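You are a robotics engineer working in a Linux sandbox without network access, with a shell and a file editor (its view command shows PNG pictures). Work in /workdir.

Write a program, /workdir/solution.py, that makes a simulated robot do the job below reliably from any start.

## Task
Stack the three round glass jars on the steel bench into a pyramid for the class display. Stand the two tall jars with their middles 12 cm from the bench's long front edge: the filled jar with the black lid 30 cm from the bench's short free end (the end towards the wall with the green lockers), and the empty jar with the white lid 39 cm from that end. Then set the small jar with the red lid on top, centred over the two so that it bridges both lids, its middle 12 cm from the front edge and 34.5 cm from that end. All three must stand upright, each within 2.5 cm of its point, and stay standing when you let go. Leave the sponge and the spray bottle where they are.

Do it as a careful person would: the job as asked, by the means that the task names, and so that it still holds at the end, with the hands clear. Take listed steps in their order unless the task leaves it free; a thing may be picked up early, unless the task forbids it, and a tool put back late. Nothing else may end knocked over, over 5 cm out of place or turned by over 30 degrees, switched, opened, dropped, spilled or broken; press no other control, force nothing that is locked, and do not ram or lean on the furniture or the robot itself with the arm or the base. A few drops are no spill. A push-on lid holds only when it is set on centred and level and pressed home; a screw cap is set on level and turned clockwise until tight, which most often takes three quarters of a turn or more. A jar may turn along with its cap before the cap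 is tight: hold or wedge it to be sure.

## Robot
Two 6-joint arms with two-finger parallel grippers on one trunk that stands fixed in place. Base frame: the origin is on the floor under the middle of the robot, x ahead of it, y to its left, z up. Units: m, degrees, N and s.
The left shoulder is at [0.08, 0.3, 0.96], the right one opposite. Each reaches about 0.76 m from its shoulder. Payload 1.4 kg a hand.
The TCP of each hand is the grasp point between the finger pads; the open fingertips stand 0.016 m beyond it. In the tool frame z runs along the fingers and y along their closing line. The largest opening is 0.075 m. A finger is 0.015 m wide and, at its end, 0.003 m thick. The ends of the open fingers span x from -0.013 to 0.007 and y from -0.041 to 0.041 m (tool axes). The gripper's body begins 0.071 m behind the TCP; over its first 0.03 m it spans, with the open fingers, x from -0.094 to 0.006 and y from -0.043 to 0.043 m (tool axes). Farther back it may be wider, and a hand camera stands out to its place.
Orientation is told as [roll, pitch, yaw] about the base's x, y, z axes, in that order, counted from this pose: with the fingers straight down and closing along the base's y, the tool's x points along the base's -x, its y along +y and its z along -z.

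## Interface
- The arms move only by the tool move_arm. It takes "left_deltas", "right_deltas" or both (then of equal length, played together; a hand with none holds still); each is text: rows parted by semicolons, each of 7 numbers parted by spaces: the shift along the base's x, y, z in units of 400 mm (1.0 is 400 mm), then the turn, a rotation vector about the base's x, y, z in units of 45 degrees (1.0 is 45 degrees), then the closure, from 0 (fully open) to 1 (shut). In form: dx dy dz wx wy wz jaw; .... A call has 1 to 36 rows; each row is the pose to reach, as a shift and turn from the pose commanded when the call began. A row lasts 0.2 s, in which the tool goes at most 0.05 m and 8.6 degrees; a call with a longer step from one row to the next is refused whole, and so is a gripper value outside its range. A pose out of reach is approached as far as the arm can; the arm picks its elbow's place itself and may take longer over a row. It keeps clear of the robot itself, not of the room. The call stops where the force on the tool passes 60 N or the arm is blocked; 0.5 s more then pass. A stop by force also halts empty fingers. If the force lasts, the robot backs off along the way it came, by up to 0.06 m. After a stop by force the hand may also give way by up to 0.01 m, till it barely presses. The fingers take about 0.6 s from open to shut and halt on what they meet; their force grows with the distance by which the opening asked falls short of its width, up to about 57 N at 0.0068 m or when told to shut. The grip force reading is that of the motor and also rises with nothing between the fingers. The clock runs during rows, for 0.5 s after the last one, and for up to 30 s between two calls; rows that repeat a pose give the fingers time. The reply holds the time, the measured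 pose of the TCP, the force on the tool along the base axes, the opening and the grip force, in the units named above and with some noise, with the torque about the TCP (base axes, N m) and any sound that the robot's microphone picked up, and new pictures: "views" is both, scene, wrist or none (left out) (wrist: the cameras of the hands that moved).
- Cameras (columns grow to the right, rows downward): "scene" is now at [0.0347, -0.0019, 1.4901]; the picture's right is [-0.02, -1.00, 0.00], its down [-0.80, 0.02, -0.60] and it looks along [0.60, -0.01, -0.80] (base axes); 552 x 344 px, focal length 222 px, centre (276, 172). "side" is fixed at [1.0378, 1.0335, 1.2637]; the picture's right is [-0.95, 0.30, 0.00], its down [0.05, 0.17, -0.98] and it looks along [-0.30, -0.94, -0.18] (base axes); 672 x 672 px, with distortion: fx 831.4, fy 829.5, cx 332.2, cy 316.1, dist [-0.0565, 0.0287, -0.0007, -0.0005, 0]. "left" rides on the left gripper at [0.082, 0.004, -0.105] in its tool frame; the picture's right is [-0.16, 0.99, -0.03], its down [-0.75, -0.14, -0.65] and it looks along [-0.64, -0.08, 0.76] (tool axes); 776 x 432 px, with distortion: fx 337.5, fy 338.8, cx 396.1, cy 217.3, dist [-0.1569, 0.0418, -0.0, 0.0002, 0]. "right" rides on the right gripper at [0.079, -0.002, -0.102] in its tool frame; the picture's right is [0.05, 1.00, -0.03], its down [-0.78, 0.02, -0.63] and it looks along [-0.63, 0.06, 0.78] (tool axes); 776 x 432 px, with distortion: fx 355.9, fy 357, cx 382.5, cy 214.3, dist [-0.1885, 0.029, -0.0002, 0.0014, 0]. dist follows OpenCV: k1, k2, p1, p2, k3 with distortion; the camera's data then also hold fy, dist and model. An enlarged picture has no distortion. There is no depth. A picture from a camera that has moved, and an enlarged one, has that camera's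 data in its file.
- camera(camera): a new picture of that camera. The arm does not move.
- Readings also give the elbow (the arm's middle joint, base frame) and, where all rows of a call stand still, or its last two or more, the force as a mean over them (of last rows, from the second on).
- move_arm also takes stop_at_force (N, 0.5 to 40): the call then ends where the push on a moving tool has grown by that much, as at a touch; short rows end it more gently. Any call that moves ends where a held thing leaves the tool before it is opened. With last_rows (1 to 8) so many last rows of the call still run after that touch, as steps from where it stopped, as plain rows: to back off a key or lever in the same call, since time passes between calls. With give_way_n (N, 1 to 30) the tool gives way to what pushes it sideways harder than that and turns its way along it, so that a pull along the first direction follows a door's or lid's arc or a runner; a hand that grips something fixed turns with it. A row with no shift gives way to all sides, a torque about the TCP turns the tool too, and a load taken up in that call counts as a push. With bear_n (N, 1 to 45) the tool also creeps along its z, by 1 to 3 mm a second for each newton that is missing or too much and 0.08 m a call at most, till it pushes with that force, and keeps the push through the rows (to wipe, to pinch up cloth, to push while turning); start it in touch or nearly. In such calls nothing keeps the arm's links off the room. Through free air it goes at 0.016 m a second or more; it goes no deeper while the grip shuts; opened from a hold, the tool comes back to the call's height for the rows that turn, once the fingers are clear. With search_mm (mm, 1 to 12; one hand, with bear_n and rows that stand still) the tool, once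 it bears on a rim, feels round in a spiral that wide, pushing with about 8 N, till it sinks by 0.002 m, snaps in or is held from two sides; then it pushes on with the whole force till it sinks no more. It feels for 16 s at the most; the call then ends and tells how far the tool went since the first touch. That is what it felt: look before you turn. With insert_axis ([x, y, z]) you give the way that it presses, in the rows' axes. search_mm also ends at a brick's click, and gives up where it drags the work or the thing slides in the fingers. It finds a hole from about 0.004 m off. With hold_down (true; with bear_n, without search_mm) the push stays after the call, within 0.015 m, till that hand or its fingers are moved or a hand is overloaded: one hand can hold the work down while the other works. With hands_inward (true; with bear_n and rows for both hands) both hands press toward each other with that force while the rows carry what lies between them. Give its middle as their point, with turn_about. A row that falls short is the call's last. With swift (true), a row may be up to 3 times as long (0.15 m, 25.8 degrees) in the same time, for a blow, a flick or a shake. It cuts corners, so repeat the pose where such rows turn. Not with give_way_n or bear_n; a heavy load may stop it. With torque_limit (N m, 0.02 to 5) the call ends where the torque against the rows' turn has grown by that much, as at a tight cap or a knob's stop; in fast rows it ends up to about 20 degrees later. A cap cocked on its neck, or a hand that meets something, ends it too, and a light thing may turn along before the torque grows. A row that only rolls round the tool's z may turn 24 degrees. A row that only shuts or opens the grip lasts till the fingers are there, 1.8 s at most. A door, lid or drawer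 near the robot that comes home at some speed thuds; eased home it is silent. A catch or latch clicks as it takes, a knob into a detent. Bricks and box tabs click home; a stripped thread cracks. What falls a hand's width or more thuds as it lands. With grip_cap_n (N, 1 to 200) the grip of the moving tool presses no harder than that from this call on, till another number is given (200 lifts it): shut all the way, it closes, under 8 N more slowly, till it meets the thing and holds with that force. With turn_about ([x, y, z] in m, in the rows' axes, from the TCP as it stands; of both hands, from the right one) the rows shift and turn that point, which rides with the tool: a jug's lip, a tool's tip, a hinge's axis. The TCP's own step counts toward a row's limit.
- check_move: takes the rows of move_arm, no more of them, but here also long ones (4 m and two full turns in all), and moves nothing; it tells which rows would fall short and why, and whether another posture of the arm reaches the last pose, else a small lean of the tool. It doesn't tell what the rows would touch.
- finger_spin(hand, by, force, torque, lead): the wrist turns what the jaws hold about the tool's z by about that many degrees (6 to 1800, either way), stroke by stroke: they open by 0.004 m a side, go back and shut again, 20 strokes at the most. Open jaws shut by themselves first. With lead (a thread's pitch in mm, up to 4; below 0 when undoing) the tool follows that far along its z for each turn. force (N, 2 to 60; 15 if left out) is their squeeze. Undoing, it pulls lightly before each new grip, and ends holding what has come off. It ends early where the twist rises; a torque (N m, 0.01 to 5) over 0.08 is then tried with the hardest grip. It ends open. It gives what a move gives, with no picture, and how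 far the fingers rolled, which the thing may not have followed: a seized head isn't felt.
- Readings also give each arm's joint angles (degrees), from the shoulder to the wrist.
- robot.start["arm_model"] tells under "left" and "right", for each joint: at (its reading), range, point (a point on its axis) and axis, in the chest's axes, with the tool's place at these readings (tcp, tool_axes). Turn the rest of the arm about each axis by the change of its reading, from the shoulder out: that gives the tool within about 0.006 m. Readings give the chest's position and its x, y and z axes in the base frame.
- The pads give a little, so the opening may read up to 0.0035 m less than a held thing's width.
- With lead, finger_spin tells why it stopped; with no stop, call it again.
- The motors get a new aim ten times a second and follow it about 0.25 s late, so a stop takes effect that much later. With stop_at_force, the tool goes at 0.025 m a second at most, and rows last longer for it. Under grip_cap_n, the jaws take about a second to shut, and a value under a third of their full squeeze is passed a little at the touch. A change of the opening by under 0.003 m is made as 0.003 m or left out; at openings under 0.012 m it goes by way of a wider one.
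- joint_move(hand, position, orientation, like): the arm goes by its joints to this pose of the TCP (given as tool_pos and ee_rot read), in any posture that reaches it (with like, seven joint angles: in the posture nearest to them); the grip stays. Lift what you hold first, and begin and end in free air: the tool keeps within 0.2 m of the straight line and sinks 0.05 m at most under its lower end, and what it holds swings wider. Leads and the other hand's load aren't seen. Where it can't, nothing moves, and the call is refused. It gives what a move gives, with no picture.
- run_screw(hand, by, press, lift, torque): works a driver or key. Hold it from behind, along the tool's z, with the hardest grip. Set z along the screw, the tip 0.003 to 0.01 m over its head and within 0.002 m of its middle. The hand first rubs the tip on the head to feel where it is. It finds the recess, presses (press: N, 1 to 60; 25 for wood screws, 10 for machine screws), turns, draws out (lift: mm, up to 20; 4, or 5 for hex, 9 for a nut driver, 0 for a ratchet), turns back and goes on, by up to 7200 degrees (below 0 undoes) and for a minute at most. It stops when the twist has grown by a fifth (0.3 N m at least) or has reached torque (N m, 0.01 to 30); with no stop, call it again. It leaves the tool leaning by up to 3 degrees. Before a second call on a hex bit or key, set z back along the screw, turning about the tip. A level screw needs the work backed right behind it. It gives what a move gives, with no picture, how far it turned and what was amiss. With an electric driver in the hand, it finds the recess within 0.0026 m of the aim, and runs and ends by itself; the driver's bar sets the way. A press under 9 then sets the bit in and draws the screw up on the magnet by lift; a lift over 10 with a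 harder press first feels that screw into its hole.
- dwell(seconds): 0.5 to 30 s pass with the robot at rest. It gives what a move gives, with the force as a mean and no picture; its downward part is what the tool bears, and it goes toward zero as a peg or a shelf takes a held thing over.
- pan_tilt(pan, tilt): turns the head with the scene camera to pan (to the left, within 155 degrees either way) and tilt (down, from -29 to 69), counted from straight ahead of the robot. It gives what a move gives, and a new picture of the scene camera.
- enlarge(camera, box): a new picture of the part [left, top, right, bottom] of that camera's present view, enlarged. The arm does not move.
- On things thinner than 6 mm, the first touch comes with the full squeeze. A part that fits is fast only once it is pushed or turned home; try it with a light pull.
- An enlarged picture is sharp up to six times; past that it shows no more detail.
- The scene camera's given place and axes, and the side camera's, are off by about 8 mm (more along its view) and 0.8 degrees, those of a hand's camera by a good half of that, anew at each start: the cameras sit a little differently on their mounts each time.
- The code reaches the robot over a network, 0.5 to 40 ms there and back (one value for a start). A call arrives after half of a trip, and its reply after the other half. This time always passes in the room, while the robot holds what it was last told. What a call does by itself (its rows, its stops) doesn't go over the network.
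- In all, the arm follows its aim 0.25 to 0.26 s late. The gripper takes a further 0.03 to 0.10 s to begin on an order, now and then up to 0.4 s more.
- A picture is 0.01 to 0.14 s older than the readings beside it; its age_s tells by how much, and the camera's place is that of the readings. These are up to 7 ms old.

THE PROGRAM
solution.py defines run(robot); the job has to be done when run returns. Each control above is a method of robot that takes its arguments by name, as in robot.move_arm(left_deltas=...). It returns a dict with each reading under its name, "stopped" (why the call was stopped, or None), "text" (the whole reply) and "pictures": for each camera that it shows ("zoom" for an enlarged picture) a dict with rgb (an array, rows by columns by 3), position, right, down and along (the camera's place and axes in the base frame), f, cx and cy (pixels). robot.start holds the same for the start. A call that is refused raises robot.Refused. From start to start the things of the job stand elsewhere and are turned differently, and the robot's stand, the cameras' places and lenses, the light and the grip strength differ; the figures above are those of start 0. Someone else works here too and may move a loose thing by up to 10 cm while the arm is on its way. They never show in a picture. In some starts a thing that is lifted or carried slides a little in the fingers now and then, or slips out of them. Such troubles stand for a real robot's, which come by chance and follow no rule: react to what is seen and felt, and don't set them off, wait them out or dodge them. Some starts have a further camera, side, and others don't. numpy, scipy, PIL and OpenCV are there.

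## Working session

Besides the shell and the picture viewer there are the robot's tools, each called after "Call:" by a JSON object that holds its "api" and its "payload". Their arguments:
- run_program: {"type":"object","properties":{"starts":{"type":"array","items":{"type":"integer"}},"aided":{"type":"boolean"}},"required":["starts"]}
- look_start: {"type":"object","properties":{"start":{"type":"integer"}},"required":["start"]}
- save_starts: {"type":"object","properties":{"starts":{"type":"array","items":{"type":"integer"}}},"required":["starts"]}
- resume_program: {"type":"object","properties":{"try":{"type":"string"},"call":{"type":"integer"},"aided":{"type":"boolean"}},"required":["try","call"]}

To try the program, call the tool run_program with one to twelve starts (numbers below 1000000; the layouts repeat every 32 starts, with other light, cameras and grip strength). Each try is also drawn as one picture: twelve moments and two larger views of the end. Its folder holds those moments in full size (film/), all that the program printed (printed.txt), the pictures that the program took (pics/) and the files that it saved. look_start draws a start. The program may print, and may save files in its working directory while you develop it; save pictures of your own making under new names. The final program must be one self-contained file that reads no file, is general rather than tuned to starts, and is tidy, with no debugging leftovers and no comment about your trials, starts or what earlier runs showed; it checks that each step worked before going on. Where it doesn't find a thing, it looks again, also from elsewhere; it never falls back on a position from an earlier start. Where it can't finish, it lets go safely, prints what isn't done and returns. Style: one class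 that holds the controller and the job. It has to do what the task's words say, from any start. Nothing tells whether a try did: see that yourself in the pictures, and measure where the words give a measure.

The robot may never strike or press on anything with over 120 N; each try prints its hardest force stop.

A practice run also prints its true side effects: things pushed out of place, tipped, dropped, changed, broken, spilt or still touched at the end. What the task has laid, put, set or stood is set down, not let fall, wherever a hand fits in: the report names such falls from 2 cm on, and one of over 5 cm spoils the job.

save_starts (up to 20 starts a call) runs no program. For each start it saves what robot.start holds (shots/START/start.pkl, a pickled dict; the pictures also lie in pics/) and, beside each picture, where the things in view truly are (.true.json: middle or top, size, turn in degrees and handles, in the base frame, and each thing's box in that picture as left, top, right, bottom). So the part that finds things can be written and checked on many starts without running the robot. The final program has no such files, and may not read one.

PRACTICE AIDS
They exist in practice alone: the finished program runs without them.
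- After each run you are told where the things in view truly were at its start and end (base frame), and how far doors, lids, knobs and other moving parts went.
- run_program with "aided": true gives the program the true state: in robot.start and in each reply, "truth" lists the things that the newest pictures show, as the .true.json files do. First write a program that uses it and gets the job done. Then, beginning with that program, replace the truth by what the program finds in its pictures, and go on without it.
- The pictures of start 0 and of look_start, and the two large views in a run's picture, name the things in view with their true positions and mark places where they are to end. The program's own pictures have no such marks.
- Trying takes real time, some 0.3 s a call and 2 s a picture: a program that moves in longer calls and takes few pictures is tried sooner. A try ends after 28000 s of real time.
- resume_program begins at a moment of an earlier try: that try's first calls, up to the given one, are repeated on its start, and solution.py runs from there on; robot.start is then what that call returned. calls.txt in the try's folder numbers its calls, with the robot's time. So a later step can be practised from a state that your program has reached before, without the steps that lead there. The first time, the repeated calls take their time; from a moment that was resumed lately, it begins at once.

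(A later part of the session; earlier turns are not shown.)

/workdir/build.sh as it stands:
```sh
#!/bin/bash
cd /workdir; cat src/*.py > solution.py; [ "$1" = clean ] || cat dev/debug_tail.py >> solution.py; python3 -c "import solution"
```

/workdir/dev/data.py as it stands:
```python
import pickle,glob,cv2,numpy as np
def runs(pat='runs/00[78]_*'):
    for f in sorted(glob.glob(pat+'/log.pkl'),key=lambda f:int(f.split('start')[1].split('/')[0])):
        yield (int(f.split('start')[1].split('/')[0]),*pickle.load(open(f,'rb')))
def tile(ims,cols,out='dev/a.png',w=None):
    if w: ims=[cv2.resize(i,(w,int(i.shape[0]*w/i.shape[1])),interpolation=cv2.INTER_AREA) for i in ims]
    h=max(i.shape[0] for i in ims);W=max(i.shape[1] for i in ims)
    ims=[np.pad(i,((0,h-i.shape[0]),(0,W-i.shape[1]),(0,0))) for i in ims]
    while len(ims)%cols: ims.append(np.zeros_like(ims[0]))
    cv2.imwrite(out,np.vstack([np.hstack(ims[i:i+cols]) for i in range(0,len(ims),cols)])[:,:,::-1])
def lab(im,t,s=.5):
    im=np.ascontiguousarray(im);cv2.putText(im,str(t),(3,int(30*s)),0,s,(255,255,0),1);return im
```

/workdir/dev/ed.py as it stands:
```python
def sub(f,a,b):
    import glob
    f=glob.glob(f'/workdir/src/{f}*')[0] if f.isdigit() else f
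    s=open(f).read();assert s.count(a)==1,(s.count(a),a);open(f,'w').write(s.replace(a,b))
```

```bash
cd /workdir && cat src/40_plan.py src/50_job.py dev/debug_tail.py
```

```text
    # ---------------------------------------------------------------- planning a carry

    def obstacles(self, *without):
        """Upright cylinders (x, y, height of the top, radius) round the things; the last one is the bench."""
        cylinders = list(self.clutter)
        for name in self.tops.keys() - set(without):
            top, axis = self.tops[name], self.axes[name]
            lid, body, height = np.multiply(JARS[name][:3], self.size)
            if axis[2]:
                cylinders += [[*top, lid], [*(top - 0.022 * UP), body]]
            else:
                cylinders += [[*(top - drop * axis + body * UP), body] for drop in np.linspace(0.02, height - 0.02, 3)]
        return np.array(cylinders + [[0.0, 0.0, self.bench_z, 5.0]])

    @staticmethod
    def station(grip, rot, axis, back, up):
        return grip - back * np.cross(rot[..., 1], axis) + up * UP

    def way_in(self, top, rot, axis=UP):
        """Points on the hand's way to a lid; before its first look it may be lower than it knows."""
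        stations = (HOVER, (FIRST_LOOKS[0][0], FIRST_LOOKS[0][1] - 0.02), *APPROACH)
        return np.array([self.station(top - GRIP_DEPTH * axis, rot, axis, *station) for station in stations])

    @staticmethod
    def hand_gaps(pos, rot, cylinders):
        """The gap between the hand and each cylinder, for any array of poses."""
        balls = (pos[..., None, :] + HAND_BALLS[:, :3] @ np.swapaxes(rot, -1, -2))[..., None, :]
        out, over = apart(balls, cylinders) - cylinders[:, 3], balls[..., 2] - cylinders[:, 2]
        return (np.hypot(out.clip(0), over.clip(0)) + np.maximum(out, over).clip(max=0) - HAND_BALLS[:, 3:]).min(-2)

    def jar_gaps(self, name, grip, cylinders):
        """The gap between an upright jar held at grip and each cylinder."""
        foot = grip[..., None, 2] + GRIP_DEPTH - JARS[name].height * self.size
        return np.maximum(apart(grip[..., None, :], cylinders) - cylinders[:, 3] - JARS[name].body * self.size,
                          foot - cylinders[:, 2])

    @staticmethod
    def gap_cost(gaps, enough):
        gap = gaps.min(-1, initial=enough)
        return 10 * ramp(gap, enough, 0) ** 3 - 500 * gap.clip(max=0)

    def pose_cost(self, hand, pos, rot, cylinders):
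        angles = self.joints(hand, pos + self.shift[hand], rot @ self.skew[hand])
        room = (np.minimum(angles - JOINT_LOW, JOINT_HIGH - angles) * [3, 3, 1, 3, 3, 3]).min(-1)
        return 10 * ramp(room, 45, 8) ** 3 + HOPELESS * (room < 5) + self.gap_cost(self.hand_gaps(pos, rot, cylinders), 0.012)

    def attitudes(self, name, goal, cylinders):
        """The best hands and attitudes for taking a jar by its lid and leaving it upright at goal."""
        top, axis = self.tops[name], self.axes[name]
        tipped = Rotation.from_rotvec(np.cross(UP, axis) * 90, degrees=True).as_matrix()
        yaws = np.arange(-180, 180, 6)
        twist = (((yaws[:, None] - yaws + 180) % 360 - 180) / 50) ** 2
        found = []
        for dip in range(10, 47 if axis[2] else 75, 4):
            rots = np.array([attitude(yaw, dip) for yaw in yaws])
            for hand in SIDE:
                pick, place = (self.pose_cost(hand, self.way_in(*end), end[1], cylinders).max(0)
                               + (self.joints(hand, *end[:2])[:, 4] / 45) ** 2
                               for end in ((top, tipped @ rots, axis), (goal, rots, UP)))
                cost = pick[:, None] + place + twist + ((dip - 36) / 25) ** 2
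                for first, last in zip(*np.unravel_index(np.argsort(cost, None)[:12:4], cost.shape)):
                    found.append((cost[first, last], hand, tipped @ rots[first], rots[last]))
        return sorted(found, key=lambda option: option[0])[:24]

    @staticmethod
    def along(routes):
        """Closely spaced values along routes of four corners each."""
        return np.concatenate([np.linspace(routes[:, leg], routes[:, leg + 1], 10, axis=1) for leg in range(3)], 1)

    def routes(self, name, goal, cylinders):
        """The best ways for the grip: up, over to a point where it changes height, and on to above the goal."""
        start, goal = self.tops[name] - GRIP_DEPTH * self.axes[name], goal - GRIP_DEPTH * UP
        if not self.axes[name][2]:
            lifts = np.outer([0, 0.02, 0.01, 0.01], UP) + CARRY_HEIGHT * UP
            return np.array([[start, start, goal, goal]]) + lifts, np.zeros(1)
        ticks = np.arange(-0.2, 0.21, 0.02)
        vias = (start + goal) / 2 + np.stack(np.meshgrid(ticks, ticks, 0), -1).reshape(-1, 3)
        routes = np.array([np.array([start, [x, y, start[2]], [x, y, goal[2]], goal]) + UP * lift
                           for x, y, _ in (start, *vias[self.on_bench(vias).min(1) > 0.11])
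                           for lift in (CARRY_HEIGHT, 2 * CARRY_HEIGHT)])
        gaps = self.jar_gaps(name, self.along(routes), cylinders)
        legs, heights = apart(routes[:, 1:], routes[:, :-1]), routes[:, 1:, 2] - self.lid_height(name)
        cost = (self.gap_cost(gaps, 0.008)[:, 2:].max(1) + self.gap_cost(gaps, CARRY_HEIGHT).mean(1)
                + (legs * (1 + 40 * heights)).sum(1))
        order = np.argsort(cost)[:60]
        return routes[order], cost[order]

    def plan(self, name, goal, *ignored):
        """The best carry of a jar's lid to goal: a hand and the poses at the corners of its route."""
        cylinders = self.obstacles(name, *ignored)
        routes, route_costs = self.routes(name, goal, cylinders)
        travelled = np.cumsum(np.linalg.norm(np.diff(routes, axis=1, prepend=routes[:, :1]), axis=2), 1)
        shares = travelled / (travelled[:, -1:] + 1e-9) if self.axes[name][2] else np.array([[0.0, 0.0, 1.0, 1.0]])
        points = self.along(routes)
        plans = []
        for cost, hand, first, last in self.attitudes(name, goal, cylinders):
            on_the_way = self.pose_cost(hand, points, between(first, last, self.along(shares)), cylinders)
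            costs = cost + route_costs + on_the_way.max(1)
            best = costs.argmin()
            plans.append(Plan(costs[best], hand, list(zip(routes[best], between(first, last, shares[best])))))
        return min(plans, key=lambda plan: plan.cost)

    def free_spots(self, name, *carry):
        """Places near a jar that leave room for the pyramid and for another jar's carry (name, goal, plan)."""
        ticks = np.arange(-0.3, 0.31, 0.025)
        spots = self.tops[name] + np.stack(np.meshgrid(ticks, ticks, 0), -1).reshape(-1, 3)
        spots[:, 2] = self.lid_height(name)
        places = self.on_bench(spots)
        spots = spots[(places > 0.1).all(1) & (places < (0.72, 0.3)).all(1)]
        cylinders = np.c_[spots, np.full(len(spots), JARS[name].body)]
        gaps = [self.jar_gaps(name, spots - GRIP_DEPTH * UP, self.obstacles(name)[:-1]).T]
        gaps += [self.jar_gaps(tall, self.point(tall)[None], cylinders) for tall in TALL if tall != name]
        if carry:
            other, goal, (_, _, route) = carry
            gaps.append(self.jar_gaps(other, self.along(np.array([[pos for pos, _ in route]]))[0], cylinders))
            for top, rot, axis in ((self.tops[other], route[0][1], self.axes[other]), (goal, route[-1][1], UP)):
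                gaps.append(self.hand_gaps(self.way_in(top, rot, axis), rot, cylinders))
        cost = self.gap_cost(np.vstack(gaps).T, 0.05) + 4 * apart(spots, self.tops[name])
        return spots[np.argsort(cost)[:10:2]]

    def carries_aside(self, name, *carry):
        return [(name, spot, self.plan(name, spot)) for spot in self.free_spots(name, *carry)]

    def carries_towards(self, name, goal):
        """A jar's own carry and, if that is cramped, carries that first take another jar out of its way."""
        plan = self.plan(name, goal)
        carries = [(name, goal, plan)]
        for blocker in self.tops:
            if plan.cost > CRAMPED and blocker != name and not self.in_place(blocker):
                cleared = self.plan(name, goal, blocker)
                if cleared.cost < plan.cost - 2:
                    carries += self.carries_aside(blocker, name, goal, cleared)
        return carries

    # ---------------------------------------------------------------- one carry

    def sight(self, hand, name, doubt, depth_doubt, lean=0.0):
        """Find the jar with the hand's camera and correct the hand's idea of its own pose by it."""
        top, axis = self.tops[name], self.axes[name]
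        sighting = self.match_jar(self.hand_view(hand), name, top, doubt, depth_doubt, lean, axis)
        if sighting.score < 0.27:
            return False
        pos, rot = self.pose(hand)
        tilt = Rotation.from_rotvec(np.cross(axis, sighting.axis) * (lean > 0)).as_matrix()
        self.skew[hand] = rot.T @ tilt @ rot @ self.skew[hand]
        self.shift[hand] = self.shift[hand] + pos + (sighting.top - pos) @ tilt - top
        return True

    def reach(self, hand, name, rot):
        """Steer the open fingers round a lid; gives up if the jar is not where the survey saw it."""
        axis, trusted = self.axes[name], self.shift[hand]
        # Steep fingers stay higher on the lid, so that their tips keep off the jar's shoulder.
        grip = self.tops[name] - axis * (GRIP_DEPTH - 0.005 * ramp(-rot[:, 2] @ axis, 0.55, 0.85))
        frame = np.array([np.cross(rot[:, 1], axis), rot[:, 1], axis])
        play = np.clip((OPENING / 2 - JARS[name].lid * self.size) / 2, 0.001, 0.002)
        if not (self.move(hand, self.station(grip, rot, axis, *HOVER), rot)
                and any(self.move(hand, self.station(grip, rot, axis, *look), rot, 0.08)
                        and self.sight(hand, name, 0.045, 0.04, lean=4.0) for look in FIRST_LOOKS)):
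            return False
        for back, up in APPROACH:
            station, far = self.station(grip, rot, axis, back, up), back > 0.05
            allowed = 0.01 if far else np.array([0.005, play if back else 0.003, 0.004 if back else 0.0025])
            for _ in range(6):
                if apart(self.shift[hand], trusted) > 0.02 or not self.move(hand, station, rot, 0.06 if far else 0.03):
                    return False
                if not (self.sight(hand, name, 0.012, 0.012, lean=1.0) if far else self.sight(hand, name, 0.007, 0.0015)):
                    return False
                miss = (np.abs(frame @ (self.pose(hand)[0] - station)) / allowed).max()
                if miss < 1:
                    break
            if miss > 2:
                return False
        return True

    def bring(self, hand, name, pos, rot, speed):
        """Bring the held jar to a pose, weighing it till it hangs at the right height."""
        for _ in range(9):
            if not (self.holds(hand, name) and self.move(hand, pos, rot, speed)):
                return False
            if abs(self.pose(hand)[0][2] - pos[2]) < 0.005:
                break
            self.load[hand] = np.clip(self.felt_load(hand), 0.0, PAYLOAD)
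        return self.holds(hand, name)

    def slippage(self, hand, name, held):
        """How far the upright jar has slid down from where it was held in the fingers."""
        pos, rot = self.pose(hand)
        top = pos + rot @ held
        sighting = self.match_jar(self.hand_view(hand), name, top - 0.008 * UP, 0.014, 0.0015)
        return top[2] - sighting.top[2] if sighting.score > 0.27 else 0.0

    def set_down(self, hand, name, pos, rot, leeway=0.04):
        """Lower the jar till it stands and hand its weight over; fails if nothing bears it within leeway."""
        for height in pos[2] + np.append(0.008, np.arange(-0.008, -0.009 - leeway, -0.005)):
            if not (self.move(hand, np.append(pos[:2], height), rot, 0.03) and self.holds(hand, name)):
                return False
            if self.pose(hand)[0][2] > height + 0.007:
                break
        else:
            return False
        self.move(hand, np.append(pos[:2], self.pose(hand)[0][2] - 0.002), rot)
        self.load[hand] = 0.0
        for _ in range(5):
            before = self.pose(hand)[0]
            if not self.move(hand, before - 0.001 * UP, rot) or self.pose(hand)[0][2] > before[2] - 0.004:
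                break
        return True

    def deliver(self, name, goal, plan):
        """Close the fingers, follow the route and set the jar down, on the bench if the stack is not safe."""
        hand, (lifted, low, high, (above, rot)) = plan.hand, plan.route
        pos, axes = self.pose(hand)
        held = (self.tops[name] - pos) @ axes * [1, 0, 1]
        climbs = self.axes[name][2] and high[0][2] > low[0][2] + 0.05
        self.set_jaw(hand, 1.0)
        if not self.holds(hand, name):
            return
        self.load[hand] = JARS[name].weight
        self.move(hand, self.pose(hand)[0] + 0.002 * UP, lifted[1])
        if not (self.bring(hand, name, *lifted, 0.05) and self.follow(hand, name, lifted, low)):
            return
        if not (climbs and self.slippage(hand, name, held) > 0.006):
            if not self.follow(hand, name, low, high, (above, rot)):
                return
            place = goal - rot @ held + self.slippage(hand, name, held) * UP
            if self.set_down(hand, name, place, rot, 0.02 if climbs else 0.04) or not climbs:
                return
            if not self.follow(hand, name, (place, rot), (above, rot), high, low):
                return
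        self.set_down(hand, name, np.append(low[0][:2], pos[2] + self.slippage(hand, name, held)), low[1])

    def follow(self, hand, name, *corners):
        """Carry the jar from the first of these poses through the others."""
        return all(np.allclose(pos, before) or self.bring(hand, name, pos, rot, 0.1)
                   for (before, _), (pos, rot) in zip(corners, corners[1:]))

    def withdraw(self, hand):
        """Open the fingers, draw them off the lid and park the hand."""
        self.load[hand] = 0.0
        if self.jaw[hand]:
            self.set_jaw(hand, 0.0)
        pos, rot = self.pose(hand)
        self.move(hand, pos - 0.032 * rot[:, 2] + 0.005 * UP, rot, 0.04)
        clear = pos - 0.09 * rot[:, 2]
        self.move(hand, np.append(clear[:2], max(clear[2], self.bench_z + 0.24)), rot)
        self.park(hand)

    def carry(self, name, goal, plan):
        """Take a jar by its lid, stand it at goal, and survey the bench to see what came of it."""
        hand, before = plan.hand, self.tops[name]
        trusted = self.shift[hand], self.skew[hand]
        expected = {other: [top] for other, top in self.tops.items()}
        reached = self.reach(hand, name, plan.route[0][1]) and not self.others_moved(name)
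        if reached:
            self.deliver(name, goal, plan)
            expected[name].insert(0, goal)
        self.withdraw(hand)
        self.survey(expected)
        if not reached and (name not in self.tops or apart(self.tops[name], before) > 0.004):
            # The jar was moved meanwhile, so its sighting said nothing about the hand.
            self.shift[hand], self.skew[hand] = trusted

    # ---------------------------------------------------------------- the job

    def point(self, name):
        """Where the task wants the middle of a jar's lid."""
        return self.corner * [1, 1, 0] + POINTS[name] @ self.bench_axes + UP * self.lid_height(name, name == "red")

    def goal(self, name):
        """The jar's point, adjusted to the other jars: just clear of its neighbour, or centred on both lids."""
        goal, along = self.point(name), self.bench_axes[0]
        if name == "red":
            return np.append((self.tops["black"] + self.tops["white"])[:2] / 2, goal[2])
        other, away = ("white", -along) if name == "black" else ("black", along)
        if self.in_place(other, 0.02):
            spacing = (goal - self.tops[other]) @ away
            return goal + away * (np.clip(spacing, 0.094, 0.097) - spacing)
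        return goal + away * 0.002

    def in_place(self, name, tolerance=0.012):
        return (name in self.tops and self.axes[name][2] > 0 and apart(self.tops[name], self.point(name)) < tolerance
                and self.stacked(name, self.tops[name]) == (name == "red"))

    def next_carries(self):
        """Ways to get on with the first step that is not done; none if the pyramid stands or that jar is lost."""
        topped = "red" in self.tops and self.stacked("red", self.tops["red"])
        undone = [name for name in TALL if not self.in_place(name, 0.018 if topped else 0.012)]
        if undone and topped:
            return self.carries_aside("red") if undone[0] in self.tops else []
        if not undone and self.in_place("red", 0.018) and apart(self.tops["red"], self.goal("red")) < 0.013:
            return []
        if not undone and not topped and apart(self.tops["black"], self.tops["white"]) > 0.104:
            undone = [max(TALL, key=lambda tall: apart(self.tops[tall], self.point(tall)))]
        name = undone[0] if undone else "red"
        if name not in self.tops:
            return []
        return self.carries_towards(name, self.goal(name)) if self.axes[name][2] else self.carries_aside(name)

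    def stack(self):
        self.raise_hands()
        self.survey({})
        for _ in range(MOST_CARRIES):
            carries = self.next_carries() if self.corner is not None else []
            carries = [carry for carry in carries if carry[2].cost < HOPELESS]
            if not carries:
                return
            self.carry(*min(carries, key=lambda carry: carry[2].cost))

    def run(self):
        self.stack()
        undone = [name for name in JARS if self.corner is None or not self.in_place(name, 0.025)]
        for name in undone:
            print(f"Not done: the jar with the {name} lid is not seen standing at its point.")
        if not undone:
            print("The pyramid stands.")


def run(robot):
    JarStacker(robot).run()


import pickle, time, traceback
np.set_printoptions(precision=1, suppress=True, linewidth=200)
def mm(v): return ','.join('%.0f' % x for x in np.ravel(v) * 1e3)
def m1(v): return ','.join('%.1f' % x for x in np.ravel(v) * 1e3)
class Spy:
    def __init__(s, robot):
        s.r = robot; s.start = robot.start; s.Refused = robot.Refused; s.truth = {}; s.n = 0; s.see(robot.start); s.aided = 'truth' in robot.start
    def see(s, d):
        for t in d.get('truth', []):
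            n = t['name']
            if n == 'specimen jar': n = 'black' if np.prod(t['size']) > 0.00058 else 'red'
            s.truth['white' if n == 'screw-top jar' else n] = t
        return d
    def __getattr__(s, k):
        def f(**a): s.n += 1; return s.see(getattr(s.r, k)(**a))
        return f
class Dbg(JarStacker):
    def __init__(s, robot):
        super().__init__(Spy(robot)); s.out = open('dbg.txt', 'w'); s.matches = []; s.name = None
    def p(s, *a): print(f"{s.robot.n:3d}", *a, file=s.out, flush=True)
    def true_top(s, n):
        t = s.robot.truth[n]; return np.array([*t['centre'][:2], t['foot_top_z'][1] + (.0035 if n == 'white' else 0)])
    def match_jar(s, view, name, guess, *a, **k):
        r = super().match_jar(view, name, guess, *a, **k); s.last = r
        v = {k: v for k, v in view.items() if k not in ('maps', 'green', 'blue')}; v['rgb'] = cv2.imencode('.png', v['rgb'])[1]
        s.matches.append(dict(call=s.robot.n, view=v, name=name, guess=guess, a=a, k=k, r=tuple(r), size=s.size, truth=s.robot.truth.get(name)))
        if 'dist' not in view: s.p('  zoom', name, '%.2f' % r.score, mm(r.top - guess))
        return r
    def survey(s, *a):
        super().survey(*a)
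        s.p('SURVEY t%.0f' % s.state['t'], 'size %.3f' % s.size, *([f"{n} {mm(s.on_bench(t))}{'^' * int(s.stacked(n, t))}{'' if s.axes[n][2] else ' LYING %.0f' % np.degrees(np.arctan2(s.axes[n][1], s.axes[n][0]))}" for n, t in sorted(s.tops.items())] if s.corner is not None else ['no bench']), 'clutter', len(s.clutter))
    def carry(s, name, goal, plan, *a):
        s.name = name; R = [r for _, r in plan.route]
        s.p('CARRY', name, 'to', mm(s.on_bench(goal)), plan.hand, 'cost %.1f' % plan.cost, 'dip %.0f' % np.degrees(np.arcsin(-R[0][2, 2])), 'yaw', [round(np.degrees(np.arctan2(r[1, 2], r[0, 2]))) for r in (R[0], R[-1])], 'via', mm(s.on_bench(plan.route[1][0])))
        return super().carry(name, goal, plan, *a)
    def sight(s, hand, name, *a, **k):
        ok = super().sight(hand, name, *a, **k); pos, rot = s.pose(hand); ax = s.axes[name]; F = np.array([np.cross(rot[:, 1], ax), rot[:, 1], ax])
        s.p('  sight %.2f' % s.last.score, 'rel', m1(F @ (s.tops[name] - GRIP_DEPTH * ax - pos)), 'shift', m1(F @ s.shift[hand]), 'skew', (F @ rot @ Rotation.from_matrix(s.skew[hand]).as_rotvec(degrees=True))[:2], '' if ok else 'LOST')
        return ok
    def slippage(s, *a):
        r = super().slippage(*a); s.p('  slippage', m1(r), '%.2f' % s.last.score); return r
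    def others_moved(s, *a):
        r = super().others_moved(*a)
        if r: s.p('OTHERS MOVED')
        return r
    def find_fingers(s, hand, view):
        super().find_fingers(hand, view); s.p('  fingers %.2f' % s.mount[hand][0], m1(s.mount[hand][1]))
    def move(s, hand, pos, rot, *a, **k):
        s.aim = pos; return super().move(hand, pos, rot, *a, **k)
    def send(s, hand, poses, **k):
        loud = s.jaw[hand] or getattr(s, 'was', 0)
        s.was = 2 if s.jaw[hand] else max(getattr(s, 'was', 0) - 1, 0)
        if loud and s.robot.aided: k['views'] = 'wrist'
        ok = super().send(hand, poses, **k)
        if loud or not ok or 'pose is now' in s.state['text']:
            x = ''
            if s.robot.aided and s.name:
                t = s.robot.truth[s.name]; x = f"jar-tcp {mm(s.true_top(s.name) - s.reading(hand)[0])} xy {mm(t['centre'][:2])} foot {mm(t['foot_top_z'][0] - s.robot.truth['fluid worktop']['top'][2])} h {mm(np.diff(t['foot_top_z']))}"
            s.p('  send err', mm(s.pose(hand)[0] - s.aim), 'z', mm(s.pose(hand)[0][2] - s.bench_z), 'load %.1f felt %.1f' % (s.load[hand], s.felt_load(hand)), 'open', m1(s.state[hand + '_opening']), x, s.state['stopped'] or ('RESET ' + s.state['text'].split('\n')[-1] if 'pose is now' in s.state['text'] else ''))
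        return ok
def run(robot):
    s = Dbg(robot)
    try: s.run()
    except Exception: s.p(traceback.format_exc()); raise
    finally: pickle.dump(s.matches, open('matches.pkl', 'wb'))
```

```bash
cd /workdir && cat dev/ed.py dev/t_plan.py && python3 - <<'E'
import sys; sys.path.insert(0,'dev'); from ed import sub
sub('00','# Distances from the bench','TALL = ("black", "white")\n# Distances from the bench')
E
./build.sh && time python3 dev/t_plan.py
```

```text
def sub(f,a,b):
    import glob
    f=glob.glob(f'/workdir/src/{f}*')[0] if f.isdigit() else f
    s=open(f).read();assert s.count(a)==1,(s.count(a),a);open(f,'w').write(s.replace(a,b))
import sys,time;sys.path.insert(0,'dev')
from data import *
exec(''.join(open(f).read() for f in sorted(glob.glob('src/*.py'))))
def mm(v): return ','.join('%.0f' % x for x in np.ravel(v) * 1e3)
import os
if not os.path.exists('dev/scenes.pkl'):
  S=[]
  for s,T,L in runs():
    D=dict(L)
    class R: start=D['start']
    m=JarStacker(R);view=m.analyse(D['scene']['pictures']['scene'])
    for n in JARS: m.tops[n]=m.match_jar(m.analyse(D['zoom '+n]['pictures']['zoom']),n,m.candidates(view,n,m.lid_height(n))[0],.025,.14).top
    m.find_bench(view);m.clutter=m.find_clutter(view);m.robot=None;m.state=None;S.append((s,m.__dict__))
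  pickle.dump(S,open('dev/scenes.pkl','wb'))
def desc(m,n,g,p):
    R=[r for _,r in p.route];return f" | {n[0]}>{mm(m.on_bench(g))} {p.hand[0]} c{p.cost:.1f} d{np.degrees(np.arcsin(-R[-1][2,2])):.0f} via {mm(m.on_bench(p.route[1][0]))}"
def scenes():
  for s,d in pickle.load(open('dev/scenes.pkl','rb')):
    m=JarStacker.__new__(JarStacker);m.__dict__=d;m.axes={n:UP for n in JARS};yield s,m
if __name__=='__main__':
  for s,m in scenes():
    line=f'{s:2d}';t0=time.time()
    for k in range(6):
        j=m.next_carries()
        if not j: break
        n,g,p=min(j,key=lambda c:c[2].cost);m.tops[n]=g;line+=desc(m,n,g,p)
    if s in(0,1,11,15): print(line,'%.1fs'%(time.time()-t0))
    if s in(0,2):
      for pl in((.53,.12),(.5,.25)):
        line=''
        for yaw in range(0,360,30):
            m.tops['red']=m.corner+np.array(pl)@m.bench_axes+.036*UP;m.axes['red']=heading(yaw)
            n,g,p=min(m.next_carries(),key=lambda c:c[2].cost);line+=f' {yaw}:{p.hand[0]}{p.cost:.0f}'
        print('lying',line)
 0 | b>298,120 r c0.4 d26 via 296,198 | w>392,120 l c1.2 d18 via 498,301 | r>345,120 l c1.2 d34 via 489,145 1.1s
lying  0:l110 30:l39 60:l13 90:l3 120:l18 150:r17 180:l24 210:l16 240:l5 270:l15 300:r44 330:r67
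lying  0:l110 30:l52 60:l17 90:l13 120:l27 150:l43 180:l24 210:l16 240:l17 270:l58 300:r66 330:l110
 1 | w>394,244 l c0.7 d30 via 305,131 | b>298,120 r c0.3 d34 via 258,268 | w>392,120 l c0.5 d30 via 415,221 | r>345,120 l c1.1 d34 via 489,172 4.0s
lying  0:l110 30:l43 60:l13 90:l3 120:l18 150:r16 180:l28 210:l17 240:l5 270:l14 300:r39 330:r61
lying  0:l110 30:l44 60:l14 90:l6 120:l19 150:l37 180:l25 210:l16 240:l14 270:l34 300:r56 330:r76
11 | b>298,120 r c0.3 d38 via 304,284 | r>639,108 l c5.5 d26 via 538,154 | w>392,120 r c20.5 d10 via 489,128 | r>345,120 l c5.8 d26 via 520,111 4.1s
15 | b>298,120 r c0.8 d18 via 306,250 | w>392,120 l c2.1 d22 via 398,252 | r>345,120 l c1.0 d38 via 487,170 1.2s
real	1m3.680s
user	0m58.447s
sys	0m5.139s
```

Call:
{"api": "run_program", "payload": {"starts": [1,3,4,11], "aided": true}}

```text
start 1: the program ran to its end; ended at 149 s after 117 calls; force stops 0; side effects: none; picture: runs/013_start1/film.png
truly, at the start (base frame, m): specimen jar middle [0.646, -0.114, 0.952], turned -102.0 degrees; fluid worktop top [0.729, 0.077, 0.896], turned -92.0 degrees; screw-top jar middle [0.658, 0.09, 0.951], turned -92.0 degrees; specimen jar middle [0.536, 0.145, 0.932], turned -112.0 degrees; sponge middle [0.467, -0.237, 0.912]; glycerol bottle middle [0.525, -0.273, 0.609], turned -57.0 degrees; fluid cupboard left door middle [0.433, 0.318, 0.484], turned to 0.0 degrees (shut 0.0, open 100.0); wetting fluid bottle middle [0.604, 0.254, 0.609], turned -152.0 degrees; phenoxy mix bottle middle [0.531, -0.097, 0.609], turned -54.0 degrees; lid middle [0.658, 0.09, 1.002], turned -92.0 degrees; fluid cupboard right door middle [0.358, -0.139, 0.484], turned to 13.9 degrees (shut 0.0, open 100.0); wetting fluid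 bottle middle [0.611, 0.416, 0.609], turned -78.0 degrees
truly, at the end (base frame, m): specimen jar middle [0.499, -0.066, 0.952], turned -96.0 degrees; fluid worktop top [0.729, 0.077, 0.896], turned -92.0 degrees; screw-top jar middle [0.505, 0.034, 0.951], turned -122.0 degrees; specimen jar middle [0.499, -0.018, 1.044], turned -118.0 degrees; sponge middle [0.467, -0.237, 0.912]; fluid pump outlet valve middle [0.609, 0.607, 1.12], turned to -0.0 degrees (shut 0.0, open 90.0)
truly, parts that move: fluid cupboard left door turns from 0 (shut) to 100 (open) degrees: 0 at the start, 0 to 0 on the way, 0 at the end; fluid cupboard right door turns from 0 (shut) to 100 (open) degrees: 13.9 at the start, 13.9 to 13.9 on the way, 13.9 at the end; fluid pump outlet valve turns from 0 (shut) to 90 (open) degrees: -0 at the start, -0 to -0 on the way, -0 at the end; second disinfectant bottle trigger turns from 0 (shut) to 20 (open) degrees: -0 at the start, -0 to -0 on the way, -0 at the end
The pyramid stands.

start 3: the program ran to its end; ended at 227 s after 173 calls; force stops 0; side effects: none; picture: runs/013_start3/film.png
truly, at the start (base frame, m): specimen jar middle [0.66, -0.139, 0.943], turned 99.0 degrees; fluid worktop top [0.72, 0.022, 0.888], turned -92.0 degrees; screw-top jar middle [0.651, 0.035, 0.942], turned -92.0 degrees; specimen jar middle [0.511, 0.127, 0.923], turned 69.0 degrees; sponge middle [0.534, -0.298, 0.904]; fluid cupboard left door middle [0.427, 0.256, 0.483], turned to 0.0 degrees (shut 0.0, open 100.0); fluid cupboard right door middle [0.412, -0.191, 0.483], turned to 0.0 degrees (shut 0.0, open 100.0); fluid pump outlet valve middle [0.597, 0.542, 1.108], turned to -0.0 degrees (shut 0.0, open 90.0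); lid middle [0.651, 0.035, 0.992], turned -92.0 degrees; disinfectant bottle middle [0.743, -0.342, 1.023], turned -138.0 degrees
truly, at the end (base frame, m): specimen jar middle [0.496, -0.122, 0.943], turned 98.0 degrees; fluid worktop top [0.72, 0.022, 0.888], turned -92.0 degrees; screw-top jar middle [0.499, -0.028, 0.942], turned -119.0 degrees; specimen jar middle [0.497, -0.079, 1.034], turned 63.0 degrees; fluid pump outlet valve middle [0.597, 0.542, 1.108], turned to -0.0 degrees (shut 0.0, open 90.0); sponge middle [0.534, -0.298, 0.904]; fluid pump switch middle [0.53, 0.699, 0.963], turned to -24.0 degrees (shut -24.0, open 24.0)
truly, parts that move: fluid cupboard left door turns from 0 (shut) to 100 (open) degrees: 0 at the start, 0 to 0 on the way, 0 at the end; fluid cupboard right door turns from 0 (shut) to 100 (open) degrees: 0 at the start, 0 to 0 on the way, 0 at the end; fluid pump outlet valve turns from 0 (shut) to 90 (open) degrees: -0 at the start, -0 to -0 on the way, -0 at the end; fluid pump switch turns from -24 (shut) to 24 (open) degrees: -24 at the start, -24 to -24 on the way, -24 at the end; second disinfectant bottle trigger turns from 0 (shut) to 20 (open) degrees: -0 at the start, -0 to -0 on the way, -0 at the end
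The pyramid stands.

start 4: the program ran to its end; ended at 141 s after 107 calls; force stops 0; side effects: none; picture: runs/013_start4/film.png
truly, at the start (base frame, m): specimen jar middle [0.654, -0.054, 0.933], turned 176.0 degrees; fluid worktop top [0.747, 0.042, 0.878], turned -94.0 degrees; screw-top jar middle [0.696, 0.108, 0.932], turned -84.0 degrees; specimen jar middle [0.573, 0.164, 0.913], turned 122.0 degrees; sponge middle [0.543, -0.25, 0.894]; lid middle [0.696, 0.108, 0.982], turned -84.0 degrees; fluid cupboard left door middle [0.463, 0.288, 0.473], turned to 0.0 degrees (shut 0.0, open 100.0); fluid pump outlet valve middle [0.646, 0.566, 1.098], turned to -0.0 degrees (shut 0.0, open 90.0)
truly, at the end (base frame, m): specimen jar middle [0.516, -0.09, 0.933], turned 176.0 degrees; fluid worktop top [0.747, 0.042, 0.878], turned -94.0 degrees; screw-top jar middle [0.53, 0.008, 0.932], turned -108.0 degrees; specimen jar middle [0.52, -0.041, 1.024], turned 120.0 degrees; sponge middle [0.543, -0.25, 0.894]; fluid pump outlet valve middle [0.646, 0.566, 1.098], turned to -0.0 degrees (shut 0.0, open 90.0)
truly, parts that move: fluid cupboard left door turns from 0 (shut) to 100 (open) degrees: 0 at the start, 0 to 0 on the way, 0 at the end; fluid pump outlet valve turns from 0 (shut) to 90 (open) degrees: -0 at the start, -0 to -0 on the way, -0 at the end; second disinfectant bottle trigger turns from 0 (shut) to 20 (open) degrees: -0 at the start, -0 to -0 on the way, -0 at the end
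The pyramid stands.

start 11: the program ran to its end; ended at 569 s after 409 calls; force stops 0; side effects: none; picture: runs/013_start11/film.png
truly, at the start (base frame, m): specimen jar middle [0.591, -0.149, 0.957], turned -140.0 degrees; fluid worktop top [0.747, -0.096, 0.901], turned -140.0 degrees; screw-top jar middle [0.715, -0.013, 0.956], turned 48.0 degrees; specimen jar middle [0.687, 0.103, 0.937], turned 131.0 degrees; sponge middle [0.361, -0.156, 0.918]; disinfectant bottle middle [0.567, -0.361, 1.039], turned -120.0 degrees; second disinfectant bottle trigger middle [0.585, -0.329, 1.131], turned to -0.0 degrees (shut 0.0, open 20.0)
truly, at the end (base frame, m): specimen jar middle [0.485, -0.025, 0.957], turned -134.0 degrees; fluid worktop top [0.747, -0.096, 0.901], turned -140.0 degrees; screw-top jar middle [0.541, 0.035, 0.956], turned 33.0 degrees; specimen jar middle [0.687, 0.103, 0.937], turned 131.0 degrees; sponge middle [0.361, -0.156, 0.918]; disinfectant bottle middle [0.567, -0.361, 1.039], turned -120.0 degrees; second disinfectant bottle trigger middle [0.585, -0.329, 1.131], turned to -0.0 degrees (shut 0.0, open 20.0)
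truly, parts that move: second disinfectant bottle trigger turns from 0 (shut) to 20 (open) degrees: -0 at the start, -0 to -0 on the way, -0 at the end
Not done: the jar with the red lid is not seen standing at its point.
```

```bash
cd /workdir && for s in 1 3 4 11; do echo == $s; grep -hE "SURVEY|CARRY|LOST|stopped|RESET|OTHERS|slippage" runs/013_start$s/dbg.txt | cut -c1-170; done
```

```text
== 1
 10 SURVEY t9 size 1.014 black 260,268 red 511,150 white 463,272 clutter 3
 10 CARRY black to 298,120 right cost 0.3 dip 34 yaw [18, 24] via 260,268
 37   slippage 0.1 0.37
 49 SURVEY t63 size 1.014 black 302,122 red 511,150 white 463,272 clutter 3
 49 CARRY white to 396,120 left cost 1.5 dip 26 yaw [6, -24] via 432,256
 70   slippage -0.7 0.28
 82 SURVEY t105 size 1.014 black 302,122 red 511,150 white 400,121 clutter 3
 82 CARRY red to 351,122 left cost 1.1 dip 34 yaw [-24, -30] via 493,173
102   slippage 0.2 0.42
105   slippage 0.3 0.38
117 SURVEY t148 size 1.014 black 302,122 red 347,119^ white 400,124 clutter 3
== 3
  8 SURVEY t9 size 1.004 black 288,284 red 550,128 white 461,269 clutter 3
  8 CARRY black to 298,120 right cost 0.3 dip 34 yaw [18, 18] via 288,284
 13   sight 0.05 rel 68.8,-0.1,-20.1 shift 13.8,6.2,-1.5 skew [-1.6  1.1] LOST
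 21 SURVEY t30 size 1.004 black 361,262 red 550,128 white 461,269 clutter 3
 21 CARRY black to 298,120 right cost 0.3 dip 34 yaw [24, 24] via 309,152
 48   slippage 0.1 0.45
 60 SURVEY t80 size 1.004 black 299,122 red 550,128 white 461,269 clutter 3
 60 CARRY white to 393,120 left cost 1.0 dip 26 yaw [-6, -30] via 461,269
 70 SURVEY t96 size 1.004 black 299,122 red 550,128 white 461,269 clutter 3
 70 CARRY white to 393,120 left cost 1.5 dip 18 yaw [-6, -30] via 461,269
 80 SURVEY t111 size 1.004 black 299,122 red 550,128 white 461,269 clutter 3
 80 CARRY white to 393,120 left cost 1.2 dip 22 yaw [-6, -30] via 461,269
101   sight 0.21 rel 1.2,1.4,2.7 shift 18.2,3.0,5.4 skew [2.1 0.4] LOST
108 SURVEY t142 size 1.004 black 299,122 red 550,128 white 458,272 clutter 3
108 CARRY white to 393,120 left cost 1.3 dip 22 yaw [-6, -30] via 458,272
128   slippage 0.0 0.23
140 SURVEY t184 size 1.004 black 299,122 red 550,128 white 395,122 clutter 3
140 CARRY red to 347,122 left cost 1.2 dip 34 yaw [-30, -36] via 490,164
158   slippage -0.3 0.53
161   slippage 0.1 0.51
173 SURVEY t227 size 1.004 black 299,122 red 342,122^ white 394,122 clutter 3
== 4
  8 SURVEY t9 size 1.002 black 346,255 red 558,158 white 511,283 clutter 3
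  8 CARRY black to 298,120 right cost 0.3 dip 30 yaw [24, 24] via 346,255
 31   slippage 0.6 0.34
 44 SURVEY t59 size 1.002 black 300,120 red 558,158 white 510,283 clutter 3
 44 CARRY white to 394,120 left cost 1.7 dip 22 yaw [6, -18] via 510,283
 62   slippage 0.6 0.32
 74 SURVEY t98 size 1.002 black 300,120 red 558,158 white 401,119 clutter 3
 74 CARRY red to 350,120 left cost 1.2 dip 34 yaw [-24, -30] via 496,155
 92   slippage 1.4 0.49
 95   slippage 1.3 0.54
107 SURVEY t140 size 1.002 black 300,120 red 348,119^ white 399,126 clutter 3
== 11
  8 SURVEY t9 size 1.018 black 304,284 red 537,154 white 485,261 clutter 3
  8 CARRY black to 298,120 right cost 0.3 dip 38 yaw [18, 24] via 304,284
 18 SURVEY t26 size 1.018 black 304,284 red 537,154 white 485,261 clutter 3
 18 CARRY black to 298,120 right cost 0.3 dip 38 yaw [18, 24] via 301,202
 40   slippage -0.2 0.38
 53 SURVEY t70 size 1.018 black 302,120 red 537,154 white 485,261 clutter 3
 53 CARRY red to 624,127 left cost 8.7 dip 26 yaw [-18, -12] via 580,141
 63 SURVEY t86 size 1.018 black 301,120 red 537,154 white 485,261 clutter 3
 63 CARRY white to 395,120 left cost 2.9 dip 10 yaw [-30, -48] via 485,261
 85   slippage 0.0 0.13
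 99 SURVEY t132 size 1.018 black 301,120 red 537,154 white 382,109 clutter 3
 99 CARRY white to 395,120 left cost 7.2 dip 10 yaw [-78, -54] via 432,124
106   sight 0.27 rel 35.0,-0.1,-0.5 shift -23.1,18.6,-27.1 skew [-4.7  2.1] LOST
113 SURVEY t155 size 1.018 black 301,120 red 537,154 white 382,109 clutter 3
113 CARRY white to 395,120 left cost 7.2 dip 10 yaw [-78, -54] via 432,124
128   sight 0.19 rel 20.2,-1.0,1.7 shift -22.7,23.3,-28.9 skew [-4.9  1. ] LOST
135 SURVEY t184 size 1.018 black 301,120 red 537,154 white 382,110 clutter 3
135 CARRY white to 395,120 left cost 7.2 dip 10 yaw [-78, -54] via 432,125
148   sight 0.19 rel 20.0,-0.3,2.3 shift -23.6,23.0,-28.3 skew [-5.2  1.3] LOST
155 SURVEY t210 size 1.018 black 301,120 red 537,154 white 382,110 clutter 3
155 CARRY white to 395,120 left cost 7.2 dip 10 yaw [-78, -54] via 432,125
168   sight 0.17 rel 19.7,0.4,2.3 shift -24.3,22.8,-28.8 skew [-5.   1.5] LOST
175 SURVEY t237 size 1.018 black 301,120 red 537,154 white 382,110 clutter 3
175 CARRY white to 395,120 left cost 7.2 dip 10 yaw [-78, -54] via 432,125
192   sight 0.01 rel 61.2,-4.8,1.2 shift -40.8,52.0,-32.5 skew [-11.5   3.9] LOST
199 SURVEY t266 size 1.018 black 301,120 red 537,154 white 382,110 clutter 3
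199 CARRY white to 395,120 left cost 11.8 dip 26 yaw [-48, -48] via 432,125
202   sight 0.03 rel 187.8,-8.4,-58.6 shift -9.8,64.5,-32.5 skew [-11.    3.9] LOST
204   sight 0.08 rel 254.2,-14.1,-55.7 shift -9.5,63.9,-32.5 skew [-11.1   3.9] LOST
206   sight 0.04 rel 153.6,-5.5,-37.8 shift -9.9,64.4,-32.5 skew [-11.    3.9] LOST
213 SURVEY t286 size 1.018 black 301,120 red 537,154 white 382,110 clutter 3
213 CARRY white to 395,120 left cost 11.8 dip 26 yaw [-48, -48] via 432,125
216   sight 0.12 rel 187.3,-8.3,-60.1 shift -9.8,64.7,-32.5 skew [-11.    3.9] LOST
218   sight 0.07 rel 252.4,-12.9,-55.9 shift -9.6,63.8,-32.5 skew [-11.1   3.9] LOST
220   sight 0.06 rel 151.0,-5.9,-38.7 shift -9.8,64.2,-32.5 skew [-11.    3.9] LOST
227 SURVEY t306 size 1.018 black 301,120 red 537,154 white 382,110 clutter 3
227 CARRY white to 395,120 left cost 11.8 dip 26 yaw [-48, -48] via 432,125
230   sight 0.12 rel 183.0,-9.8,-59.2 shift -9.8,64.9,-32.5 skew [-11.    3.9] LOST
232   sight 0.10 rel 250.5,-13.4,-54.6 shift -9.5,63.9,-32.5 skew [-11.    3.9] LOST
234   sight -0.12 rel 152.9,-6.4,-38.6 shift -9.7,64.6,-32.5 skew [-11.    3.9] LOST
241 SURVEY t326 size 1.018 black 301,120 red 537,154 white 382,110 clutter 3
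241 CARRY white to 395,120 left cost 11.8 dip 26 yaw [-48, -48] via 432,125
244   sight -0.13 rel 186.5,-7.0,-59.3 shift -9.7,64.3,-32.5 skew [-11.    3.9] LOST
246   sight 0.06 rel 253.3,-10.3,-54.5 shift -9.8,63.9,-32.5 skew [-11.1   3.9] LOST
248   sight -0.05 rel 153.6,-6.1,-38.7 shift -10.0,64.3,-32.5 skew [-11.    3.9] LOST
255 SURVEY t346 size 1.018 black 301,120 red 537,154 white 382,110 clutter 3
255 CARRY white to 395,120 left cost 11.8 dip 26 yaw [-48, -48] via 432,125
258   sight 0.12 rel 187.7,-7.3,-59.6 shift -10.0,64.5,-32.5 skew [-11.    3.9] LOST
260   sight 0.09 rel 251.7,-9.3,-56.1 shift -9.9,63.8,-32.5 skew [-11.1   3.9] LOST
262   sight 0.00 rel 153.7,-7.0,-36.5 shift -9.8,64.3,-32.5 skew [-11.    3.9] LOST
269 SURVEY t366 size 1.018 black 301,120 red 537,154 white 382,110 clutter 3
269 CARRY white to 395,120 left cost 11.8 dip 26 yaw [-48, -48] via 432,125
272   sight -0.02 rel 187.8,-8.8,-58.5 shift -9.6,64.3,-32.5 skew [-11.    3.9] LOST
274   sight 0.07 rel 253.8,-15.5,-55.9 shift -9.4,63.8,-32.5 skew [-11.1   3.9] LOST
276   sight 0.06 rel 153.9,-9.5,-39.5 shift -9.3,64.4,-32.5 skew [-11.    3.9] LOST
283 SURVEY t386 size 1.018 black 301,120 red 537,154 white 382,110 clutter 3
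283 CARRY white to 395,120 left cost 11.8 dip 26 yaw [-48, -48] via 432,125
286   sight 0.13 rel 186.8,-5.2,-59.6 shift -9.9,64.6,-32.5 skew [-11.    3.9] LOST
288   sight 0.05 rel 252.2,-14.4,-56.4 shift -9.5,64.0,-32.5 skew [-11.1   3.9] LOST
290   sight -0.10 rel 152.9,-6.7,-37.7 shift -9.6,64.5,-32.5 skew [-11.    3.9] LOST
297 SURVEY t406 size 1.018 black 301,120 red 537,154 white 382,110 clutter 3
297 CARRY white to 395,120 left cost 11.8 dip 26 yaw [-48, -48] via 432,125
300   sight -0.00 rel 185.5,-7.2,-58.1 shift -9.6,64.5,-32.5 skew [-11.    3.9] LOST
302   sight 0.08 rel 255.7,-11.8,-53.5 shift -9.6,64.2,-32.5 skew [-11.    3.9] LOST
304   sight -0.00 rel 154.5,-5.9,-39.1 shift -9.9,64.3,-32.5 skew [-11.    3.9] LOST
311 SURVEY t426 size 1.018 black 301,120 red 537,154 white 382,110 clutter 3
311 CARRY white to 395,120 left cost 11.8 dip 26 yaw [-48, -48] via 432,125
314   sight -0.04 rel 187.3,-7.3,-60.1 shift -9.6,64.5,-32.5 skew [-11.    3.9] LOST
316   sight 0.09 rel 254.3,-10.9,-53.0 shift -9.7,64.1,-32.5 skew [-11.    3.9] LOST
318   sight 0.02 rel 155.2,-3.8,-37.2 shift -9.8,64.5,-32.5 skew [-11.    3.9] LOST
325 SURVEY t446 size 1.018 black 301,120 red 537,154 white 382,110 clutter 3
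325 CARRY white to 395,120 left cost 11.8 dip 26 yaw [-48, -48] via 432,125
328   sight 0.02 rel 186.6,-8.0,-59.4 shift -9.7,64.8,-32.5 skew [-11.    3.9] LOST
330   sight 0.04 rel 249.7,-17.3,-55.8 shift -9.3,63.9,-32.5 skew [-11.    3.9] LOST
332   sight 0.05 rel 152.2,-6.2,-38.2 shift -9.8,64.4,-32.5 skew [-11.    3.9] LOST
339 SURVEY t467 size 1.018 black 301,120 red 537,154 white 382,110 clutter 3
339 CARRY white to 395,120 left cost 11.8 dip 26 yaw [-48, -48] via 432,125
342   sight 0.07 rel 189.0,-8.8,-59.5 shift -9.6,64.5,-32.5 skew [-11.    3.9] LOST
344   sight 0.05 rel 253.5,-11.6,-53.3 shift -9.4,64.1,-32.5 skew [-11.    3.9] LOST
346   sight 0.04 rel 154.1,-3.5,-37.0 shift -9.4,64.7,-32.5 skew [-11.    3.9] LOST
353 SURVEY t487 size 1.018 black 301,120 red 537,154 white 382,110 clutter 3
353 CARRY white to 395,120 left cost 11.8 dip 26 yaw [-48, -48] via 432,125
356   sight 0.05 rel 189.3,-7.3,-57.4 shift -9.6,64.5,-32.5 skew [-11.    3.9] LOST
358   sight 0.12 rel 251.5,-13.8,-56.4 shift -9.5,63.7,-32.5 skew [-11.1   3.9] LOST
360   sight 0.07 rel 155.1,-6.3,-37.4 shift -9.4,64.8,-32.5 skew [-11.    3.9] LOST
367 SURVEY t507 size 1.018 black 301,120 red 537,154 white 382,110 clutter 3
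367 CARRY white to 395,120 left cost 11.8 dip 26 yaw [-48, -48] via 432,125
370   sight 0.03 rel 187.3,-9.5,-57.7 shift -9.5,64.5,-32.5 skew [-11.    3.9] LOST
372   sight 0.10 rel 255.0,-10.3,-53.8 shift -9.7,64.1,-32.5 skew [-11.1   3.9] LOST
374   sight 0.13 rel 153.7,-7.4,-37.0 shift -9.6,64.4,-32.5 skew [-11.    3.9] LOST
381 SURVEY t528 size 1.018 black 301,120 red 537,154 white 382,110 clutter 3
381 CARRY white to 395,120 left cost 11.8 dip 26 yaw [-48, -48] via 432,125
384   sight 0.04 rel 186.5,-7.1,-59.8 shift -9.8,64.6,-32.5 skew [-11.    3.9] LOST
386   sight 0.04 rel 253.6,-12.7,-55.1 shift -9.4,63.8,-32.5 skew [-11.1   3.9] LOST
388   sight 0.04 rel 151.1,-8.4,-41.5 shift -9.4,64.2,-32.5 skew [-11.    3.9] LOST
395 SURVEY t548 size 1.018 black 301,120 red 537,154 white 382,110 clutter 3
395 CARRY white to 395,120 left cost 11.8 dip 26 yaw [-48, -48] via 432,125
398   sight 0.13 rel 186.5,-8.8,-60.1 shift -9.8,64.2,-32.5 skew [-11.    3.9] LOST
400   sight 0.08 rel 253.0,-12.2,-55.5 shift -9.8,63.7,-32.5 skew [-11.1   3.9] LOST
402   sight 0.04 rel 154.2,-7.0,-39.0 shift -9.9,64.3,-32.5 skew [-11.    3.9] LOST
409 SURVEY t569 size 1.018 black 301,120 red 537,154 white 382,110 clutter 3
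```

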